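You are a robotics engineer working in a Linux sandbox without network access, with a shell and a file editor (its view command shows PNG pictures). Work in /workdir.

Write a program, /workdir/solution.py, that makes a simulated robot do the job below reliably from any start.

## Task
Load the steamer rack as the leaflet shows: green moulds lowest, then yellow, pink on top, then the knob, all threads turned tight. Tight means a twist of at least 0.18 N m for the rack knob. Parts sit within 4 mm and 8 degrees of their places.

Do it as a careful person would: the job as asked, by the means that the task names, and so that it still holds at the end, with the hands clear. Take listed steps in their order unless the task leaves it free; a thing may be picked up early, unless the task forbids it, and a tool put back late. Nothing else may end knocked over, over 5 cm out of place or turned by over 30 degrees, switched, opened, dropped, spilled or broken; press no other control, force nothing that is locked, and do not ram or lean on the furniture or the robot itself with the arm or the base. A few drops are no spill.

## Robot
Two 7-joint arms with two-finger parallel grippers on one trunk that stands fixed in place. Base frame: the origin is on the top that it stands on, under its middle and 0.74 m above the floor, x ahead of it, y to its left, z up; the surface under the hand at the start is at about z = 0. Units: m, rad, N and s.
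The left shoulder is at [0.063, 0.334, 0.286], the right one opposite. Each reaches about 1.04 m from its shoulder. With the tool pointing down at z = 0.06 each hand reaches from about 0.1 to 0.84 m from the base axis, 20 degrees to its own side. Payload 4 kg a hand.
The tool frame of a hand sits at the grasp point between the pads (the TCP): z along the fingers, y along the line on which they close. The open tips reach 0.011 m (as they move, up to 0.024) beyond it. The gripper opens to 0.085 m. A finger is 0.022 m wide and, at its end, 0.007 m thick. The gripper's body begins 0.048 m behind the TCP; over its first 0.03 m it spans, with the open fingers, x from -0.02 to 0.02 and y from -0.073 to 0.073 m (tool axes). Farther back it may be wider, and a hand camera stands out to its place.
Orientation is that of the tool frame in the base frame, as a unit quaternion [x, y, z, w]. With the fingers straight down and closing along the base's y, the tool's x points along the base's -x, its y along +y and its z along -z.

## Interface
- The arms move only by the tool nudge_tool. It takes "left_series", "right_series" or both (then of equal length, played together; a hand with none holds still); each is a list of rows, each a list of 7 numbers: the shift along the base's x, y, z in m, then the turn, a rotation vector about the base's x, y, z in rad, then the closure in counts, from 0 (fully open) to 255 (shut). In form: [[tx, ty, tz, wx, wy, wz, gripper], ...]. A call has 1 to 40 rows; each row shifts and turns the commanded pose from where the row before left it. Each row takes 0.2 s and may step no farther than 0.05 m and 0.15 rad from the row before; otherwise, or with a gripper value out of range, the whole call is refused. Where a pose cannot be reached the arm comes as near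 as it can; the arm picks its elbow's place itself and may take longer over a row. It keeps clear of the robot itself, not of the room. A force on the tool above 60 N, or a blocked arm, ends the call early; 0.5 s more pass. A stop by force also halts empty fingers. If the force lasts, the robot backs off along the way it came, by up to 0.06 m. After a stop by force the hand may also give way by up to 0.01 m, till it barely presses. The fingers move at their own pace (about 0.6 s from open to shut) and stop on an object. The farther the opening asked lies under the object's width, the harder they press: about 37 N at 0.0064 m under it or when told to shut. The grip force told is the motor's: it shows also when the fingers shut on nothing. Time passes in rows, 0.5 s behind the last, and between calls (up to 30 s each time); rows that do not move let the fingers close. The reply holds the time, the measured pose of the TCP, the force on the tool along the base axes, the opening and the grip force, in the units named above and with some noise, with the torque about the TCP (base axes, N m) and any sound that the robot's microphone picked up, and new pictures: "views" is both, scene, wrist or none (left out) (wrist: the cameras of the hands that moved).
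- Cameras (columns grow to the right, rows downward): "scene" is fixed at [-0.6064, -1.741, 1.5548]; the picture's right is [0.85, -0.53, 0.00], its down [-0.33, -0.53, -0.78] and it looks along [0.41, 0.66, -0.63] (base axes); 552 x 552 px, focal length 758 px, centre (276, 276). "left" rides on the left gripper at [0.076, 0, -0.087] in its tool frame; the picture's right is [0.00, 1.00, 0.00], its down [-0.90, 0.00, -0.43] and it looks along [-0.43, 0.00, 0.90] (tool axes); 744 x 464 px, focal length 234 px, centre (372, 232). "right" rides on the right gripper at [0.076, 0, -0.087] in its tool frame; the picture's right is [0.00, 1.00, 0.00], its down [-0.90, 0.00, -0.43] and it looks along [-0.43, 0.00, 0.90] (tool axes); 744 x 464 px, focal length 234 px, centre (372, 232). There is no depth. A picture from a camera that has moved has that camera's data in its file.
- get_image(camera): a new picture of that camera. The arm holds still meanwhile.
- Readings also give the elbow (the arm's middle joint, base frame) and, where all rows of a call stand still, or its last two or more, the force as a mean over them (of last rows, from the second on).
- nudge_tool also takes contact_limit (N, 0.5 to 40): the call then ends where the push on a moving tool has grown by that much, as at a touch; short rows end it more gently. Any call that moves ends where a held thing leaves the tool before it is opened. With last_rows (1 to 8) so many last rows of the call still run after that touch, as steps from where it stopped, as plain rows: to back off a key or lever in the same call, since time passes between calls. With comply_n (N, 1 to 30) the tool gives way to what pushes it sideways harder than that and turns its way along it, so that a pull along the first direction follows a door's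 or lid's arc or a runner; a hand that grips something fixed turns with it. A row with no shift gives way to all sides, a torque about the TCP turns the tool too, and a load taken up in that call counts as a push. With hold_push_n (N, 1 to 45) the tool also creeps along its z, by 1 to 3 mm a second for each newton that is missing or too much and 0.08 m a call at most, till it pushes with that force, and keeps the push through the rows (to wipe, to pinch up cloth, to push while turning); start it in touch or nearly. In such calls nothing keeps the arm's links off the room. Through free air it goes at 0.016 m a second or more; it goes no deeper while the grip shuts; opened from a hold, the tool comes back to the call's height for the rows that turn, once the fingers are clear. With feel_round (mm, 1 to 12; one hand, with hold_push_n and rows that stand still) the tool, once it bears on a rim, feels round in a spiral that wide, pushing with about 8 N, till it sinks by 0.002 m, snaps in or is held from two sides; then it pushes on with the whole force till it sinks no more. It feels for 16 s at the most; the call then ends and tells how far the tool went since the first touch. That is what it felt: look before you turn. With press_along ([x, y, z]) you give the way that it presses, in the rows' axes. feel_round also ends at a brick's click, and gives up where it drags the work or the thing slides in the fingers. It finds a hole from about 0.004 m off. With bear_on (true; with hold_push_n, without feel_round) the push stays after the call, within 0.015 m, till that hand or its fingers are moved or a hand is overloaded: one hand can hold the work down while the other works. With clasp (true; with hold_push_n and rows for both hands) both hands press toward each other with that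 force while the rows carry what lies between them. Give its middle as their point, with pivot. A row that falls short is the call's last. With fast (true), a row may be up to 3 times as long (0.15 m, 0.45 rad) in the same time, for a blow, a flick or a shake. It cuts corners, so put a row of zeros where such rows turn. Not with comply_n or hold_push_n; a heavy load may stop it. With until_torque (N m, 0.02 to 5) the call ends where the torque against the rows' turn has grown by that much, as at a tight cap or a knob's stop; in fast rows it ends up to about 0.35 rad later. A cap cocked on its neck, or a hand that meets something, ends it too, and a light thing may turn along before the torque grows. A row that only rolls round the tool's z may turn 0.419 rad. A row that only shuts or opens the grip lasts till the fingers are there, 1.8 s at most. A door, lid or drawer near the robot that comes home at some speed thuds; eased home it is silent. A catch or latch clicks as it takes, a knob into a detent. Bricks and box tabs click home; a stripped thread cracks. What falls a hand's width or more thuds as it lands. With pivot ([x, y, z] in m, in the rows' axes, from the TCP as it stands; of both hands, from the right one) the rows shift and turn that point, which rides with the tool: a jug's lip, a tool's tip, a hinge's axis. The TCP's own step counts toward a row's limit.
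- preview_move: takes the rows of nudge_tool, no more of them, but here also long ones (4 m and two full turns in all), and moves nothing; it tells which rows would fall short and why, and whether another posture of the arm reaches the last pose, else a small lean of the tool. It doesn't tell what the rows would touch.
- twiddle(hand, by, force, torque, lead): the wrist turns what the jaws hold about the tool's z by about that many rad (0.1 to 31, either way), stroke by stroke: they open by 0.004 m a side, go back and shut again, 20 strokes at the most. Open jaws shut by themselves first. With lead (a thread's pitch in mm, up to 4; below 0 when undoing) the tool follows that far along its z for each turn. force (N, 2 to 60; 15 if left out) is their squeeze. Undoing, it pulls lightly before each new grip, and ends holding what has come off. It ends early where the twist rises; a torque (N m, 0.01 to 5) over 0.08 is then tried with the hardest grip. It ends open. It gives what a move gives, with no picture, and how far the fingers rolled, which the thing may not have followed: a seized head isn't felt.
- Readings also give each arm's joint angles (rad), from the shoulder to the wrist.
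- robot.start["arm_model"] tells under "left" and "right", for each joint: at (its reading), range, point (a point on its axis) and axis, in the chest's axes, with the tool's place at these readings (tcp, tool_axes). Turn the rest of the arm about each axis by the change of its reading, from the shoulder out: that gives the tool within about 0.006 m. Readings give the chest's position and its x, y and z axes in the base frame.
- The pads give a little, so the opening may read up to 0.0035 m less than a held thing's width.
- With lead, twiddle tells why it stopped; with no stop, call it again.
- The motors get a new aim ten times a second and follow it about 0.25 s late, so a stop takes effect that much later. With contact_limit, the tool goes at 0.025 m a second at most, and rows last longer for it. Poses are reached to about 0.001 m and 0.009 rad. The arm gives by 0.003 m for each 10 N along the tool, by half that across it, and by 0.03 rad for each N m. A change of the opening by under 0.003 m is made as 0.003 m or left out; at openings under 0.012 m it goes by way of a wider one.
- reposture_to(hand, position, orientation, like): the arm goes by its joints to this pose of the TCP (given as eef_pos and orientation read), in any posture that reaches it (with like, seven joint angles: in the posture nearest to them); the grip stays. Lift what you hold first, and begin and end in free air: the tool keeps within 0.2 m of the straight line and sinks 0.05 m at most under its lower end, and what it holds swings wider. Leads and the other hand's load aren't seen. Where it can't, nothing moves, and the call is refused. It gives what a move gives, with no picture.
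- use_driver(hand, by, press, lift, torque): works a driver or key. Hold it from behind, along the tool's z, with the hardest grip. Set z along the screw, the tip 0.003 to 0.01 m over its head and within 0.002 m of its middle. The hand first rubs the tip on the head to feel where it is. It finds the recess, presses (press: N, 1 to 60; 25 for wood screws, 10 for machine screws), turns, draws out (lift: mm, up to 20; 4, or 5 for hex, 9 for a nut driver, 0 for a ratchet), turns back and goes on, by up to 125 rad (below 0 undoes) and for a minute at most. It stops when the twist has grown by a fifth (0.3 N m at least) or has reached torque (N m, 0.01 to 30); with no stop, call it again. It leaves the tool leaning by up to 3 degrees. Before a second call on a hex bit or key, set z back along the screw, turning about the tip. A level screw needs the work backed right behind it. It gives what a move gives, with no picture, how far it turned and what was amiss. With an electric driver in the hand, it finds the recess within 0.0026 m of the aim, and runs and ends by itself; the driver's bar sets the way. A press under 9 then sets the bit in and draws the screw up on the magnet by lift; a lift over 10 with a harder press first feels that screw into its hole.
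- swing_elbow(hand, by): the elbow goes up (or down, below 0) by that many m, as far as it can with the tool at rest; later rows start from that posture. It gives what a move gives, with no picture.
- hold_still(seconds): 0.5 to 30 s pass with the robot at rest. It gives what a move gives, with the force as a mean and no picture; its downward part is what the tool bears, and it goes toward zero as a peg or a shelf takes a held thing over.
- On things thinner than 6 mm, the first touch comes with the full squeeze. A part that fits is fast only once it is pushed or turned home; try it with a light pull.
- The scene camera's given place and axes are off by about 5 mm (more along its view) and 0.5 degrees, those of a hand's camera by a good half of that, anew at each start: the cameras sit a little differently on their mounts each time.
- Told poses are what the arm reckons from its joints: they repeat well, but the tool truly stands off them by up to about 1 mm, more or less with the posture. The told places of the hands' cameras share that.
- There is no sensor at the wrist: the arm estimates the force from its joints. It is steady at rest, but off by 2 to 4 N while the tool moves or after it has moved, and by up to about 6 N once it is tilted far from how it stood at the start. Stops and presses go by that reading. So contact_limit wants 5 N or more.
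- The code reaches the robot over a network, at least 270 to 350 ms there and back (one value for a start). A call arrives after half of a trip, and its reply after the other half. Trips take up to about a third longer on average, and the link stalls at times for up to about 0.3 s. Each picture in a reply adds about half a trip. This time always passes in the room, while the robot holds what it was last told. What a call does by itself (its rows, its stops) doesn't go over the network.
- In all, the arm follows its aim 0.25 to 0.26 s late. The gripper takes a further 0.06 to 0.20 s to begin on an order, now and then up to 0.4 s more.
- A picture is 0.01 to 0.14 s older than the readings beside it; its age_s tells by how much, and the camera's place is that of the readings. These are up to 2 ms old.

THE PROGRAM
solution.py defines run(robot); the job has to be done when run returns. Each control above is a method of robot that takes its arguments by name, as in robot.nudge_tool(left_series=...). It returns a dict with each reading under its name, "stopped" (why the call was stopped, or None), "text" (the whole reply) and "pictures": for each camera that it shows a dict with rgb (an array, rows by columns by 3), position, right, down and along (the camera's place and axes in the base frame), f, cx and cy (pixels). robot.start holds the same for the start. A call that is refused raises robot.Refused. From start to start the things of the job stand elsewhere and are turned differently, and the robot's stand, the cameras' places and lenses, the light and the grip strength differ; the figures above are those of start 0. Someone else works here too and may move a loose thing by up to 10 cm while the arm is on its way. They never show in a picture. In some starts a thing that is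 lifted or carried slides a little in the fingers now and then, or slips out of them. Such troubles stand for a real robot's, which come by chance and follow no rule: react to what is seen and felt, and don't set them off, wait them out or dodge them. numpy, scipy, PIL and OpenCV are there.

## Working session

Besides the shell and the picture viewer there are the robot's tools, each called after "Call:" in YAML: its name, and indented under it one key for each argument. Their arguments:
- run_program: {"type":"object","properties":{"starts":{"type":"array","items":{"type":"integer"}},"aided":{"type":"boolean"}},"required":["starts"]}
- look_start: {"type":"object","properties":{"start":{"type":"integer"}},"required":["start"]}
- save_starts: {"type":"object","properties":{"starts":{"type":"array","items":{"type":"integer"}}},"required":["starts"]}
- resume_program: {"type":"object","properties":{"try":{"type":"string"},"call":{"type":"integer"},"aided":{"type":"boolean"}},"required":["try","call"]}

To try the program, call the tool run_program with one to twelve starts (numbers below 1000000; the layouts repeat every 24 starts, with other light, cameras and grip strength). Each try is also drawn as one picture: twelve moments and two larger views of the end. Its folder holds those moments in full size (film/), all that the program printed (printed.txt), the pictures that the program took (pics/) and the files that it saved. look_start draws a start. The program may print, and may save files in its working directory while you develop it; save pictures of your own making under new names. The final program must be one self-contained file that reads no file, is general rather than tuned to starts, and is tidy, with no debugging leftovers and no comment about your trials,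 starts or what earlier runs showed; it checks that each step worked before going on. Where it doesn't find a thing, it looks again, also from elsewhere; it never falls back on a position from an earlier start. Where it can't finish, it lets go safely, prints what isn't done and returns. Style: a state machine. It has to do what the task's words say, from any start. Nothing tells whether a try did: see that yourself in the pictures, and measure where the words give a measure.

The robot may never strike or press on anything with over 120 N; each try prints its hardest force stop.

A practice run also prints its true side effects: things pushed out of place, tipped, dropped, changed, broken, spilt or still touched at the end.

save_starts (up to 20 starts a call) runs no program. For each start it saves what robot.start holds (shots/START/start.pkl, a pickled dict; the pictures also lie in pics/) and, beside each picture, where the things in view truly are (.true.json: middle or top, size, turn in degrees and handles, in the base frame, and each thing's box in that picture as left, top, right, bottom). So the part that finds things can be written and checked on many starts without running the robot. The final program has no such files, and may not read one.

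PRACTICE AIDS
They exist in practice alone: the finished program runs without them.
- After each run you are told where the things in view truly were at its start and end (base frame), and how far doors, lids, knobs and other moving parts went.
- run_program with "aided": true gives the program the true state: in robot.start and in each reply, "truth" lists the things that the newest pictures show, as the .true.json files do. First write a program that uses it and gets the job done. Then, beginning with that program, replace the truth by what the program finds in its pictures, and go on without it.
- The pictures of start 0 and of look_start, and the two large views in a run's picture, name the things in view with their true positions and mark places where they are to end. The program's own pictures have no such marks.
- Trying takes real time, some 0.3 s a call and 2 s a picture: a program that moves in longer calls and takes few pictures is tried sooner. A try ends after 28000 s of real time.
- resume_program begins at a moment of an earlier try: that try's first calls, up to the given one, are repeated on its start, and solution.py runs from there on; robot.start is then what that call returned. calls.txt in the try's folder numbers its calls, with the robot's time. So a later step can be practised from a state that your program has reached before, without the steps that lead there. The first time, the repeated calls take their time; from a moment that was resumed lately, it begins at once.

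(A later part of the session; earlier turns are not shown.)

```bash
cd /workdir; wc -l src/*.py; cat src/a_head.py; cat src/g_job.py
```

```text
   137 src/a_head.py
   218 src/b_kin.py
   465 src/c_arm.py
   167 src/d_vision.py
   173 src/e_fit.py
    69 src/e_tipped.py
   209 src/f_plan.py
   581 src/g_job.py
  2019 total
"""Loads the steamer rack as its leaflet shows.

Order of work: plate, three green moulds, spacer, plate, three yellow moulds, spacer, plate,
three pink moulds, knob.  Every part is round, so it is found and measured by fitting circles
to the hand cameras' pictures.  Every move is first played through on a model of arms and room.
Lengths are in m and angles in rad, in the base frame unless a comment says otherwise.
"""
import math
from collections import Counter
from dataclasses import dataclass, field, replace
from itertools import islice, product

import cv2
import numpy as np
from scipy.optimize import least_squares
from scipy.spatial.distance import cdist
from scipy.spatial.transform import Rotation

TAU = 2 * math.pi
UP = np.array([0.0, 0.0, 1.0])
AZIMUTHS = np.radians(np.arange(-180, 180, 15))

# ---------------------------------------------------------------------------------- the parts

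MOULD_COLOURS = ("green", "yellow", "pink")          # from the lowest tier to the top one
RADIUS = {"mould": 0.026, "plate": 0.075, "spacer": 0.011, "knob": 0.019, "foot": 0.07}
HEIGHT = {"mould": 0.034, "plate": 0.020, "spacer": 0.026, "knob": 0.040, "foot": 0.162}
TRAY_FLOOR = 0.004
SHEET = 0.003                                        # thickness of a plate
HUB_RADIUS, BORE_RADIUS, ROD_RADIUS = 0.012, 0.00575, 0.005
HOLE_RADIUS, HOLE_OFFSET = 0.023, 0.046
VENT_RADIUS = 0.0027
VENTS = ((0.034, 0.0), (0.048, 0.0), (0.062, 0.0), (0.066, 0.2443), (0.066, -0.2443))
COLLAR_TOP = 0.034                                   # the lowest plate rests here
TIER = HEIGHT["plate"] + HEIGHT["spacer"]
MOULD_SEAT = 0.019                                   # a seated mould's rim above its plate's underside
ROD_TOP = HEIGHT["foot"]
STRAYING = 0.14                                      # how far a part is taken to get by itself


class Trouble(Exception):
    """A step did not work out; the state machine decides what to do about it."""


@dataclass(eq=False)
class Part:
    kind: str
    xy: np.ndarray
    base: float = 0.0                                # height of its underside
    yaw: float = 0.0                                 # the way from a plate's hub to a hole, or to a lying part's top
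    colour: str = ""
    tip: float = 0.0                                 # by how much it has fallen over
    views: list = field(default_factory=list)        # pictures taken since it has stood there

    @property
    def top(self):
        return self.base + (2 * RADIUS[self.kind] if self.lying else HEIGHT[self.kind])

    @property
    def lying(self):
        """Whether it is on its side; its place is then the middle of its widest piece."""
        return 0 < self.tip < math.pi

    @property
    def racked(self):
        """Whether it is up on the rack, and not on the table or a tray."""
        return bool(self.base > 0.012)

    @property
    def name(self):
        return f"{self.colour} {self.kind}".strip()


# ------------------------------------------------------------------------------ small geometry

def wrap(angle, period=TAU):
    return (angle + period / 2) % period - period / 2


def heading(angle):
    return np.stack([np.cos(angle), np.sin(angle)], -1)


def bearing(vector):
    return np.arctan2(vector[..., 1], vector[..., 0])


def length(vector):
    return np.sqrt(np.einsum("...i,...i", vector, vector))


def cross(a, b):
    return a[..., [1, 2, 0]] * b[..., [2, 0, 1]] - a[..., [2, 0, 1]] * b[..., [1, 2, 0]]


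def turn(axis, angle):
    """Rotation matrices about the x (0), y (1) or z (2) axis."""
    angle = np.asarray(angle, float)
    i, j = (axis + 1) % 3, (axis + 2) % 3
    matrix = np.zeros(angle.shape + (3, 3))
    matrix[..., axis, axis] = 1
    matrix[..., i, i] = matrix[..., j, j] = np.cos(angle)
    matrix[..., j, i] = np.sin(angle)
    matrix[..., i, j] = -np.sin(angle)
    return matrix


def transposed(matrix):
    return np.swapaxes(matrix, -1, -2)


def tool_axes(pose):
    """A pose is (x, y, z, azimuth, tilt).  The fingers close level and across the azimuth; the
    wrist leans by the tilt towards the azimuth, and the camera is on the side away from it."""
    return turn(2, pose[..., 3]) @ turn(1, pose[..., 4]) @ np.diag([-1.0, 1.0, -1.0])


def resample(corners, step, swing, ease=False):
    """Poses along a polyline of poses, at most about `step` and `swing` apart."""
    corners = np.asarray(corners, float)
    delta = np.diff(corners, axis=0)
    cost = np.maximum(length(delta[:, :3]) / step, length(delta[:, 3:]) / swing) + 1e-9
    reach = np.r_[0, np.cumsum(cost)]
    share = np.linspace(0, 1, math.ceil(reach[-1] * (1.5 if ease else 1)) + 1)
    if ease:
        share = share * share * (3 - 2 * share)
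    return np.stack([np.interp(share * reach[-1], reach, column) for column in corners.T], -1)


def raised(pose, by):
    return pose + np.array([0, 0, by, 0, 0])


def turned(pose, by):
    return pose + np.array([0, 0, 0, by, 0])


# -------------------------------------------------------------------------------------- the job

STEPS = (["plate"] + ["green mould"] * 3 + ["spacer", "plate"] + ["yellow mould"] * 3
         + ["spacer", "plate"] + ["pink mould"] * 3 + ["knob"])
SURVEY_VIEWS = (("right", (0.33, -0.04, 0.36), 0), ("right", (0.3, -0.16, 0.36), -90), ("right", (0.3, -0.45, 0.36), 180),
                ("left", (0.38, 0.22, 0.33), 0), ("left", (0.32, -0.05, 0.36), 90), ("left", (0.33, 0.25, 0.36), 180))
MORE_VIEWS = (("right", (0.1, -0.6, 0.36), 90), ("right", (-0.12, -0.17, 0.36), -60), ("right", (-0.18, -0.4, 0.36), 0),
              ("left", (0.2, 0.2, 0.36), -90), ("left", (0.45, 0.3, 0.33), -90), ("right", (0.42, -0.2, 0.36), 90))
ANYWHERE = [(0.3, 0, 1.0, 0, ROD_TOP + 0.005)]      # a post for a rod that has not been seen yet
TOUCH = 8                                            # N; ends a move that meets something
SQUEEZE = {"mould": 0.004, "plate": 0.012, "spacer": 0.012, "knob": 0.012}     # opening asked under the width
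PITCH, THREAD_TURNS = 0.0015, 6
PUSH = 14                                            # N, on the knob while it is tightened
TIGHT = 0.45                                         # N m; the 0.18 asked for, with room for the reading's error
MOST_SETBACKS = 8                                    # for any one step
MOST_RELAYS = 5                                      # moves of a part from one place on the table to another


def best_sighted(sightings, wanted):
    """The wanted parts, as far as they were sighted, each where it was seen most and best."""
    groups = []
    for score, part in sorted(sightings, key=lambda entry: -entry[0]):
        group = next((g for g in groups if g[1].name == part.name and length(g[1].xy - part.xy) < 0.02), None)
        if group:
            group[0] += score - 0.4
        else:
            groups.append([score - 0.4, part])
    parts = []
    for weight, part in sorted(groups, key=lambda group: -group[0]):
        if (weight > 0.22 and sum(other.name == part.name for other in parts) < wanted.count(part.name)
                and not any(overlap(part, other) for other in parts)):
            parts.append(part)
    return parts


def view_over(arm, part):
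    return arm.side, (*part.xy, 0.3), math.degrees(arm.pose[3])


def overlap(part, other):
    return length(part.xy - other.xy) < 0.8 * (RADIUS[part.kind] + RADIUS[other.kind])


def same(part, other):
    return part.name == other.name and length(part.xy - other.xy) < 0.01


def is_hub(part, plate):
    """Whether what looks like a spacer is a plate's hub."""
    return (part.kind, plate.kind) == ("spacer", "plate") and length(part.xy - plate.xy) < 0.02


class Job:
    """The state machine: each state does its work and gives the next state, or None at the end."""

    def __init__(self, robot):
        self.robot, self.room, readings = robot, Room(), dict(robot.start)
        self.arms = {side: Arm(robot, side, readings, self.room) for side in ("left", "right")}
        self.arms["left"].other, self.arms["right"].other = self.arms["right"], self.arms["left"]
        self.foot = None
        self.loose, self.rack = [], []               # parts on the table, and those on the rack
        self.vacant = []                             # parts as they stood before they were taken
        self.fallen = {}                             # for the names of parts that may lie anyhow, a view of that place
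        self.rack_in_doubt = self.tier_in_doubt = False
        self.askew = None                            # a mould that does not sit level in its hole
        self.way = self.transfer = None
        self.hold = None                             # the held part's underside, in the tool frame
        self.realignments = 0
        self.turns = None                            # of the knob, while it is being screwed on
        self.views_taken, self.setbacks, self.relays = Counter(), Counter(), Counter()

    def run(self):
        state = self.survey
        while state:
            try:
                state = state()
            except Exception as trouble:             # whatever went wrong, the hands are still to end clear
                print(f"{state.__name__}: {trouble}")
                self.setbacks[len(self.rack)] += 1
                if state == self.give_up:
                    return
                state = self.recover if self.setbacks[len(self.rack)] <= MOST_SETBACKS else self.give_up

    # -- what is known of the table

    def posts(self, without=None):
        if self.foot is None:
            return ANYWHERE
        return posts_of([part for part in (self.foot, *self.rack, *self.loose) if part is not without])

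    def missing(self):
        return list(Counter(STEPS[len(self.rack):]) - Counter(part.name for part in self.loose))

    def forget(self, part):
        self.loose = [other for other in self.loose if other is not part]

    @property
    def top_plate(self):
        return next((part for part in self.rack[::-1] if part.kind == "plate"), None)

    def make_way(self, arm):
        """Parks an arm; if it cannot get there, the other has to work round it."""
        try:
            arm.park(self.posts())
        except Trouble as trouble:
            print(f"parking: {trouble}")

    def look_from(self, side, eye, azimuth):
        """A picture from about there, or else from as far as the arm has come."""
        arm = self.arms[side]
        self.views_taken[side, eye, azimuth] += 1
        self.make_way(arm.other)
        try:
            arm.stand_over(np.array(eye), math.radians(azimuth), self.posts())
        except Trouble as trouble:
            print(f"looking round: {trouble}")
        return arm.shot()

    def notice(self, shot):
        """Takes note of parts that a picture shows in a new place; tells whether there are any."""
        for part in self.rack:
            shot.hide(covering_balls(part))
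        known = self.loose + ([] if self.rack else [self.foot])
        found = detect(shot, 0.5)
        unseen = [part for part in known if not part.tip and not any(same(part, seen) for _, seen in found)]
        for part, (_, seen) in product(self.loose, found):
            if same(part, seen) and not part.tip and length(seen.xy - shot.eye[:2]) < 0.02:     # seen best from straight above
                part.xy = seen.xy
        changed = False
        for score, seen in found:
            taken = any(overlap(part, seen) and (part not in unseen or same(part, seen) or is_hub(seen, part)) for part in known)
            if score < 0.6 or taken or not confirmed(shot, seen):
                continue
            former = [part for part in unseen if part.name == seen.name and length(part.xy - seen.xy) < STRAYING]
            seen.views = [shot]
            if seen.name in self.missing():
                self.loose.append(seen)
            elif former:
                part = min(former, key=lambda part: length(part.xy - shot.eye[:2]))
                part.xy, part.yaw, part.views = seen.xy, seen.yaw, seen.views
                unseen.remove(part)
            else:
                continue
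            changed = True
        return changed

    def notice_fallen(self, shot):
        """Takes note of missing parts that a picture shows in any attitude, among those that are known."""
        for part in self.loose:
            shot.hide_part(part)
        for name in self.missing():
            part = name != "plate" and find_fallen(shot, name)
            if part and not any(overlap(part, other) for other in self.loose):
                self.loose.append(part)
                self.fallen[name] = view_over(shot.arm, part)

    def sight_loose(self, shot, part):
        """A part on the table as a close look shows it; None if it is not there."""
        if part.name in self.fallen and part.kind != "plate":
            score, seen = sight_fallen(shot, part)
            if seen.tip or part.tip:
                return seen if score > 0.5 else None
        seen = replace(part)
        if measure_below(shot, seen) < 0.4 or not same(part, seen):
            return None
        fit([shot] + [view for view in part.views if view.arm is shot.arm], [seen], (3, 2), height=True)
        seen.base = np.clip(seen.base, 0, TRAY_FLOOR)
        fit([shot], [seen], (3, 2))
        return seen

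    def sight_rack(self, shot, astray=False):
        """Measures the uppermost plate, which turns freely, or the bare foot; tells whether it was seen."""
        disc, stack = self.top_plate or self.foot, [self.foot, *self.rack]
        tier = stack.index(disc)
        filled = [length(holes(disc) - part.xy).argmin() for part in stack[tier:] if part.kind == "mould"]
        seen = sight_disc(shot, disc, filled, astray)
        self.rack_in_doubt = seen is None
        if seen:
            spin = turn(2, seen.yaw - disc.yaw)[:2, :2]
            for part in stack[tier + 1:]:
                part.xy = seen.xy + spin @ (part.xy - disc.xy)
            if length(seen.xy - self.foot.xy) > 0.003:
                for part in stack[:tier]:
                    part.xy = part.xy + seen.xy - disc.xy
            disc.xy, disc.yaw = seen.xy, seen.yaw
        return not self.rack_in_doubt

    # -- states: finding the parts

    def survey(self):
        """Looks over the whole table, and finds from that how the cameras truly sit on the hands."""
        first = Shot(self.arms["left"], self.robot.start["pictures"]["left"])
        self.room.fit_round([part for _, part in detect(first, 0.5) if part.kind == "plate"])
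        sightings, overview = [], []
        for count, view in enumerate(SURVEY_VIEWS + MORE_VIEWS, 1):
            overview.append(self.look_from(*view))
            sightings += detect(overview[-1], 0.5)
            parts = best_sighted(sightings, STEPS + ["foot"])
            self.room.fit_round(parts)
< truncated lines 347-411 >
...n (0.08, 0.13)])
        close_by = [replace(part, xy=xy, base=0.0, views=[]) for xy in around if self.room.is_bare(xy, RADIUS[part.kind])]
        space = RADIUS[part.kind] + (0.03 if part.tip else 0.005)
        for stops, count in ((vacated, 4), (close_by, 8)) if self.relays[len(self.rack)] < MOST_RELAYS else ():
            free = [stop for stop in stops if all(length(stop.xy - other.xy) > space + RADIUS[other.kind]
                                                  for other in (self.foot, *self.loose) if other is not part)]
            yield from sorted(free, key=lambda stop: length(stop.xy - (0.33, -0.2 if part.kind == "mould" else 0.1)))[:count]

    def relay(self, arms, parts, goals):
        """A way to a transfer to a stop, from which the part can then be taken to a goal."""
        for part in parts:
            for stop, yaw in product(self.stops(part), AZIMUTHS[::6] if part.lying else [part.yaw]):
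                stop = replace(stop, yaw=yaw)
                onward = (aim for arm in arms for aim in transfer_aims(arm, stop, goals, self.posts(part), 15))
                way = any(onward) and self.direct(arms, [part], [stop], 25)
                if way:
                    return way
        return None

    def choose(self):
        """Picks the next part, the arm for it and its way."""
        if len(self.rack) == len(STEPS):
            return self.finish
        name = STEPS[len(self.rack)]
        if self.tier_in_doubt and "mould" not in name:
            return self.inspect
        arms = [self.arms[side] for side in (("right", "left") if "mould" in name else ("left", "right"))]
        first = arms[0].kin.shoulder[:2] if "mould" in name else self.foot.xy
        named = sorted((part for part in self.loose if part.name == name), key=lambda part: length(part.xy - first))
        parts, goals = [part for part in named if not part.tip], self.goals()
        if not parts:                                # it has to be turned over first, by a quarter turn at a time
            parts = named[:1]
            goals = [replace(stop, tip=0.0 if stop.lying else math.pi / 2) for stop in self.stops(parts[0])]
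        self.make_way(arms[1])
        self.way = self.direct(arms[:1], parts, goals, 20)
        if self.way is None:
            self.make_way(arms[0])
            self.way = (self.direct(arms[1:], parts, goals, 20) or self.relay(arms, parts, goals)
                        or self.direct(arms, parts, goals, 100) or self.direct(arms, parts, goals, 50, BOLD))
        if self.way is None:
            self.loose = [part for part in self.loose if part.name != name]
            raise Trouble(f"no way was found to bring a {name} to the rack")
        return self.approach

    def take_out(self):
        """Finds a way to bring the mould that is askew back to the table, to be set in afresh."""
        self.way = self.direct([self.transfer.arm], [self.askew], list(self.stops(self.askew)), 50)
        if self.way is None:
            raise Trouble(f"a {self.askew.name} is askew, and no way was found to take it out")
        return self.approach

    # -- states: one transfer

    def approach(self):
        """Brings the camera over the part and measures it."""
        move = self.transfer = self.way.aim.purpose
        arm, part = move.arm, move.part
        self.relays[len(self.rack)] += not move.goal.racked
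        self.tier_in_doubt |= part.kind == "mould"
        arm.set_opening(WIDTH[part.kind] + PLAY)
        arm.go(self.way.legs, self.posts(), ahead=move.legs())
        shot = arm.shot()
        if self.notice(shot):
            return self.choose
        seen = self.sight_rack(shot) and part if part.racked else self.sight_loose(shot, part)
        if not seen:
            self.forget(part)
            arm.shunned.append(move.pick)
            raise Trouble(f"the {part.name} is not where it was")
        spin = wrap(seen.yaw - part.yaw, math.pi if part.kind == "spacer" else TAU) * part.lying
        as_planned = abs(seen.tip - part.tip) < 0.5 and abs(spin) < 0.3 and same(part, seen)
        vars(part).update(vars(seen))
        if not as_planned:
            raise Trouble(f"the {part.name} lies otherwise than it seemed")
        move.pick = grip_pose(part, move.pick[3] + spin, move.pick[4])
        return self.grasp

    def grasp(self):
        move = self.transfer
        arm, part = move.arm, move.part
        self.forget(part)
        arm.move(raised(move.pick, arm.pose[2] - move.pick[2]), raised(move.pick, 0.025))
        if arm.glide(move.pick, contact_limit=TOUCH):
            arm.shunned.append(move.pick)
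            raise Trouble(f"the fingers met something on their way down to the {part.name}")
        arm.grip(WIDTH[part.kind], SQUEEZE[part.kind])
        self.hold = (np.r_[part.xy, part.base] - arm.position) @ arm.axes
        self.vacant.append(part)
        self.check_grip()
        return self.carry

    def check_grip(self):
        arm, part = self.transfer.arm, self.transfer.part
        if not arm.holds(WIDTH[part.kind]):
            raise Trouble(f"the {part.name} is not in the fingers")

    def held(self):
        """The part in the fingers, as it stands now."""
        move = self.transfer
        place = move.arm.position + move.arm.axes @ self.hold
        return replace(move.part, xy=place[:2], base=place[2], yaw=move.part.yaw + wrap(move.arm.pose[3] - move.pick[3]))

    def pose_for(self, base):
        """The pose that brings the held part to this height over its goal."""
        move, held = self.transfer, self.held()
        return move.arm.pose + np.r_[move.goal.xy - held.xy, base - held.base, 0, 0]

    def carry(self):
        move = self.transfer
        move.arm.move(raised(move.pick, 0.01), step=0.006)
        move.arm.move(move.carry[0])
        move.arm.go(legs_of(move.carry), self.posts(), ahead=[move.placing()])
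        self.check_grip()
        self.realignments = 0
        return self.set_down if move.part.tip or move.part.racked else self.align

    def set_down(self):
        """Lowers a part that was not upright by feel; how it comes to rest remains to be seen."""
        move = self.transfer
        move.arm.move(raised(move.place, 0.015))
        move.arm.glide(raised(move.place, -0.02), contact_limit=TOUCH)
        self.rack = [part for part in self.rack if part is not move.part]
        self.let_go()
        return self.search

    def align(self):
        """Measures the part in the fingers, and its goal, with the same camera."""
        move = self.transfer
        arm, goal = move.arm, move.goal
        if move.screwed:
            arm.move(sighting_pose(goal.xy, arm.pose))
        shot, held, expected = arm.shot(), self.held(), goal.xy
        match = measure_held(shot, held)
        if match > 0.3 and (held.kind != "knob" or length(held.xy - self.held().xy) > 0.0015):
            self.hold = (np.r_[held.xy, held.base] - arm.position) @ arm.axes
        shot.hide_part(held)
        if goal.racked and not self.sight_rack(shot):
            arm.shunned.append(move.place)
            raise Trouble("the rack is not where it was")
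        if move.threaded:
            goal.xy = self.foot.xy = sight_rod(shot, self.foot.xy)
        elif goal.racked:
            goal.xy = min(holes(self.top_plate), key=lambda hole: length(hole - goal.xy))
        off = length(goal.xy - (expected if move.screwed else held.xy))
        arm.move(self.pose_for(self.held().base))
        self.realignments += 1
        return self.align if off > 0.003 and self.realignments < 3 else self.seat

    def seat(self):
        """Lowers the part by feel, over the rod or into its hole."""
        move = self.transfer
        arm, goal = move.arm, move.goal
        stopped = move.threaded and arm.glide(self.pose_for(ROD_TOP + 0.006), contact_limit=TOUCH)
        depth = 0.0 if goal.racked and goal.kind == "mould" else 0.001      # a press on a hole would tip the plate
        stopped = stopped or arm.glide(self.pose_for(goal.base - depth), contact_limit=TOUCH)
        self.check_grip()
        if self.held().base > (ROD_TOP - 0.002 if move.screwed else goal.base + 0.009):
            arm.shunned.append(move.place)
            self.rack_in_doubt = True
            raise Trouble(f"the {goal.name} did not go down to its place: {stopped}")
        move.place, self.turns = arm.pose, 0.0 if move.screwed else None
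        return self.screw if move.screwed else self.release

    def release(self):
        move = self.transfer
        move.arm.set_opening(WIDTH[move.part.kind] + PLAY)
        self.hold = self.turns = None
        (self.rack if move.goal.racked else self.loose).append(move.goal)
        move.arm.move(way_out(move.goal, move.arm.pose))
        return self.check if move.goal.racked and not move.screwed else self.choose

    def shows_in_place(self, shot, part):
        return self.sight_rack(shot) and (part.kind != "mould" or part.colour == colour_name(
            shot.colours(part.xy, part.top, (0.005, 0.011, 0.017)), share=0.5))

    def check(self):
        """Looks whether the part stays in its place on the rack; if in doubt, also from other sides."""
        arm, goal = self.transfer.arm, self.transfer.goal
        for by in (0, 1.0, -2.0):
            if by:
                arm.stand_over(np.r_[goal.xy, 0.35], arm.pose[3] + by, self.posts())
            if self.shows_in_place(arm.shot(), goal):
                return self.choose
        self.rack.remove(goal)
        raise Trouble(f"the {goal.name} is not seen in its place")

    def inspect(self):
        """Looks at a full tier slantwise, since a mould can jam askew when its plate is jolted."""
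        arm, plate = self.transfer.arm, self.top_plate
        self.tier_in_doubt = False
        return self.choose

    # -- states: the knob

    def regrip(self, roll, stroke):
        """Takes the knob afresh, with the hand at this roll from where it set it on, and room for a stroke."""
        arm, place = self.transfer.arm, self.transfer.place
        arm.set_opening(WIDTH["knob"] + PLAY)
        place = raised(place, -PITCH * min(self.turns, THREAD_TURNS))
        start, end = turned(place, wrap(arm.pose[3] - place[3])), turned(place, roll)
        arm.move(start)
        arm.go(legs_between([start, end]), self.posts(), ahead=legs_between([end, turned(end, stroke)]))
        arm.grip(WIDTH["knob"], SQUEEZE["knob"])
        self.check_grip()

    def twist(self, by, **options):
        """Rolls the hand with the knob; tells whether the twist has stopped it."""
        arm = self.transfer.arm
        start = arm.pose
        stopped = arm.glide(turned(start, by), **options)
        self.turns += wrap(start[3] - arm.pose[3]) / TAU
        return "torque" in (stopped or "")

    def screw(self):
        """Runs the knob down its thread, stroke by stroke, till it is nearly home."""
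        while self.turns < THREAD_TURNS - 0.2:
            self.regrip(0, -STROKE)
            if self.twist(-min(STROKE, TAU * (THREAD_TURNS - 0.1 - self.turns)), until_torque=TIGHT + 0.1):
                break
        return self.tighten

    def pressed_tight(self):
        """A slow stroke, pressing on the knob so that the rack's foot does not spin along."""
        arm = self.transfer.arm
        self.regrip(-0.5, -0.45)
        tight = self.twist(-0.45, swing=0.018, hold_push_n=PUSH, until_torque=TIGHT)
        arm.set_opening(WIDTH["knob"] + PLAY)
        if not tight:                                # the push has left the commanded pose lower
            arm.glide(raised(arm.pose, 0.0005 * PUSH))
            arm.aim = arm.position, arm.axes
        return tight

    def tighten(self):
        """The knob is tight once the twist has stopped two strokes running."""
        if self.turns > THREAD_TURNS + 2:
            print("The knob turns without getting tight.")
            return self.unscrew
        if not (self.pressed_tight() and self.pressed_tight()):
            return self.screw
        if self.turns < THREAD_TURNS - 2:
            print("The knob jams before it is down.")
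            return self.unscrew
        return self.release

    def unscrew(self):
        """Takes a knob that has not run true off its thread again."""
        while self.turns > -1:
            self.regrip(-STROKE, STROKE)
            self.twist(STROKE)
        self.turns = None
        raise Trouble("the knob has to be set on afresh")

    def finish(self):
        print("The rack is loaded and its knob is tight.")
        self.retire()

    def retire(self):
        for arm in self.arms.values():
            self.make_way(arm)

    # -- states: after a setback

    def recover(self):
        """Sets down what is still held where it came from, and gets the hand clear."""
        if self.turns is not None:
            return self.screw
        if self.holding():
            self.put_back()
        elif self.hold is not None and self.fell_home():
            return self.release
        self.let_go()
        return self.search if self.foot else self.survey

    def fell_home(self):
        """Whether a part that has left the fingers must have dropped straight into its place."""
        move, part = self.transfer, self.held()
        lined_up = length(part.xy - move.goal.xy) < 0.004
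        return lined_up and move.goal.racked and (not move.threaded or part.base < ROD_TOP) and not move.screwed

    def holding(self):
        return self.hold is not None and self.transfer.arm.holds(WIDTH[self.transfer.part.kind])

    def put_back(self):
        move = self.transfer
        arm, part = move.arm, move.part
        way = move.carry[length(move.carry[:, :2] - arm.pose[:2]).argmin()::-1].copy()
        way[:, 3] += arm.pose[3] - way[0, 3] - wrap(arm.pose[3] - way[0, 3])
        arm.go(legs_of([arm.pose, raised(arm.pose, max(way[0, 2] - arm.pose[2], 0)), *way]), self.posts())
        move.goal = part
        arm.move(self.pose_for(self.held().base))
        arm.glide(self.pose_for(part.base - 0.001), contact_limit=TOUCH)
        if not part.racked:
            self.loose.append(part)

    def let_go(self):
        if self.transfer:
            arm, part = self.transfer.arm, self.transfer.part
            if self.hold is not None and part not in self.loose:
                self.fallen[part.name] = view_over(arm, self.held())
            arm.set_opening(WIDTH[part.kind] + PLAY)
            self.hold = None
            arm.rise(self.posts())

    def give_up(self):
        """Lowers what is held till it rests on something, lets go, and gets the hands clear."""
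        print("Not done:", ", ".join(STEPS[len(self.rack):]))
        try:
            if self.holding() and self.turns is None:
                arm = self.transfer.arm
                arm.glide(raised(arm.pose, -self.held().base), contact_limit=TOUCH)
            self.let_go()
        except Trouble as trouble:
            print(f"letting go: {trouble}")
        self.retire()


def run(robot):
    Job(robot).run()
```

```bash
cd /workdir; sed -n 185,285p src/g_job.py
```

```text
            disc.xy, disc.yaw = seen.xy, seen.yaw
        return not self.rack_in_doubt

    # -- states: finding the parts

    def survey(self):
        """Looks over the whole table, and finds from that how the cameras truly sit on the hands."""
        first = Shot(self.arms["left"], self.robot.start["pictures"]["left"])
        self.room.fit_round([part for _, part in detect(first, 0.5) if part.kind == "plate"])
        sightings, overview = [], []
        for count, view in enumerate(SURVEY_VIEWS + MORE_VIEWS, 1):
            overview.append(self.look_from(*view))
            sightings += detect(overview[-1], 0.5)
            parts = best_sighted(sightings, STEPS + ["foot"])
            self.room.fit_round(parts)
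            if count >= len(SURVEY_VIEWS) and len(parts) > len(STEPS):
                break
        if not {"foot", "plate", "mould"} <= {part.kind for part in parts}:
            raise Trouble("the rack's foot and the trays were not all found")
        for side in ("right", "left"):
            views = [shot for shot in overview if shot.arm.side == side]
            marks = [part for part in parts if part.kind in ("plate", "foot") or (part.kind, side) == ("mould", "right")]
            fit(views, marks, (8, 5, 3, 2), mount=True)
            for part in parts:
                part.views = part.views + views
                if part.kind in ("spacer", "knob"):
                    fit(views, [part], (6, 3, 2))
        self.foot = next(part for part in parts if part.kind == "foot")
        self.loose = [part for part in parts if part is not self.foot]
        return self.search

    def search(self):
        """Looks again, view by view, till the rack and all that it still needs have been seen."""
        near = self.transfer.arm.position[:2] if self.transfer else self.foot.xy
        views = sorted(SURVEY_VIEWS + MORE_VIEWS, key=lambda view: 0.15 * self.views_taken[view] + length(view[1][:2] - near))
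        if self.rack_in_doubt:
            views.insert(0, (self.transfer.arm.side, (*self.foot.xy, 0.36), 0))
        if self.transfer:
            views[:0] = [None] + [self.fallen[name] for name in self.missing() if name in self.fallen]
        while self.rack_in_doubt or self.missing():
            if not views:
                print("not found:", ", ".join(self.missing()) or "the rack")
                return self.give_up
            view = views.pop(0)
            shot = self.look_from(*view) if view else self.transfer.arm.shot()      # first from where the hand is
            if self.rack_in_doubt:
                self.sight_rack(shot, astray=True)
            self.notice(shot)
            if self.fallen:
                self.notice_fallen(shot)
        return self.choose

    # -- states: planning

    def goals(self):
        """The places on the rack that the next part may go to."""
        name, xy, plate = STEPS[len(self.rack)], self.foot.xy, self.top_plate
        if name == "plate" and plate:
            return [Part(name, xy, plate.base + TIER, plate.yaw)]
        if name == "plate":
            return [Part(name, xy, COLLAR_TOP, handiest_yaw(self.arms["right"], self.foot, self.posts()))]
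        if name in ("spacer", "knob"):
            return [Part(name, xy, plate.top)]
        return [seated_mould(plate, hole, name.split()[0]) for hole in holes(plate)
                if not any(part.name == name and length(part.xy - hole) < 0.02 for part in self.rack)]

    def direct(self, arms, parts, goals, patience, boldness=0.0):
        """A way to a transfer to one of the goals, for the first of these arms and parts that has one."""
        for arm, part in product(arms, parts):
            arm.boldness = boldness
            way = arm.way_to(islice(transfer_aims(arm, part, goals, self.posts(part), patience), 8), self.posts(), 2 * patience)
            if way:
                return way
        return None

    def stops(self, part):
        """The part as it would stand in places left by others, or close by on the bare table."""
        vacated = [replace(part, xy=spot.xy, base=spot.base, views=[]) for spot in self.vacant
                   if RADIUS[spot.kind] >= RADIUS[part.kind] and not spot.racked]
        around = np.vstack([part.xy + far * heading(np.arange(12) * TAU / 12) for far in (0.08, 0.13)])
        close_by = [replace(part, xy=xy, base=0.0, views=[]) for xy in around if self.room.is_bare(xy, RADIUS[part.kind])]
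        space = RADIUS[part.kind] + (0.03 if part.tip else 0.005)
        for stops, count in ((vacated, 4), (close_by, 8)) if self.relays[len(self.rack)] < MOST_RELAYS else ():
            free = [stop for stop in stops if all(length(stop.xy - other.xy) > space + RADIUS[other.kind]
                                                  for other in (self.foot, *self.loose) if other is not part)]
            yield from sorted(free, key=lambda stop: length(stop.xy - (0.33, -0.2 if part.kind == "mould" else 0.1)))[:count]

    def relay(self, arms, parts, goals):
        """A way to a transfer to a stop, from which the part can then be taken to a goal."""
        for part in parts:
            for stop, yaw in product(self.stops(part), AZIMUTHS[::6] if part.lying else [part.yaw]):
                stop = replace(stop, yaw=yaw)
                onward = (aim for arm in arms for aim in transfer_aims(arm, stop, goals, self.posts(part), 15))
                way = any(onward) and self.direct(arms, [part], [stop], 25)
                if way:
                    return way
        return None

    def choose(self):
        """Picks the next part, the arm for it and its way."""
        if len(self.rack) == len(STEPS):
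```

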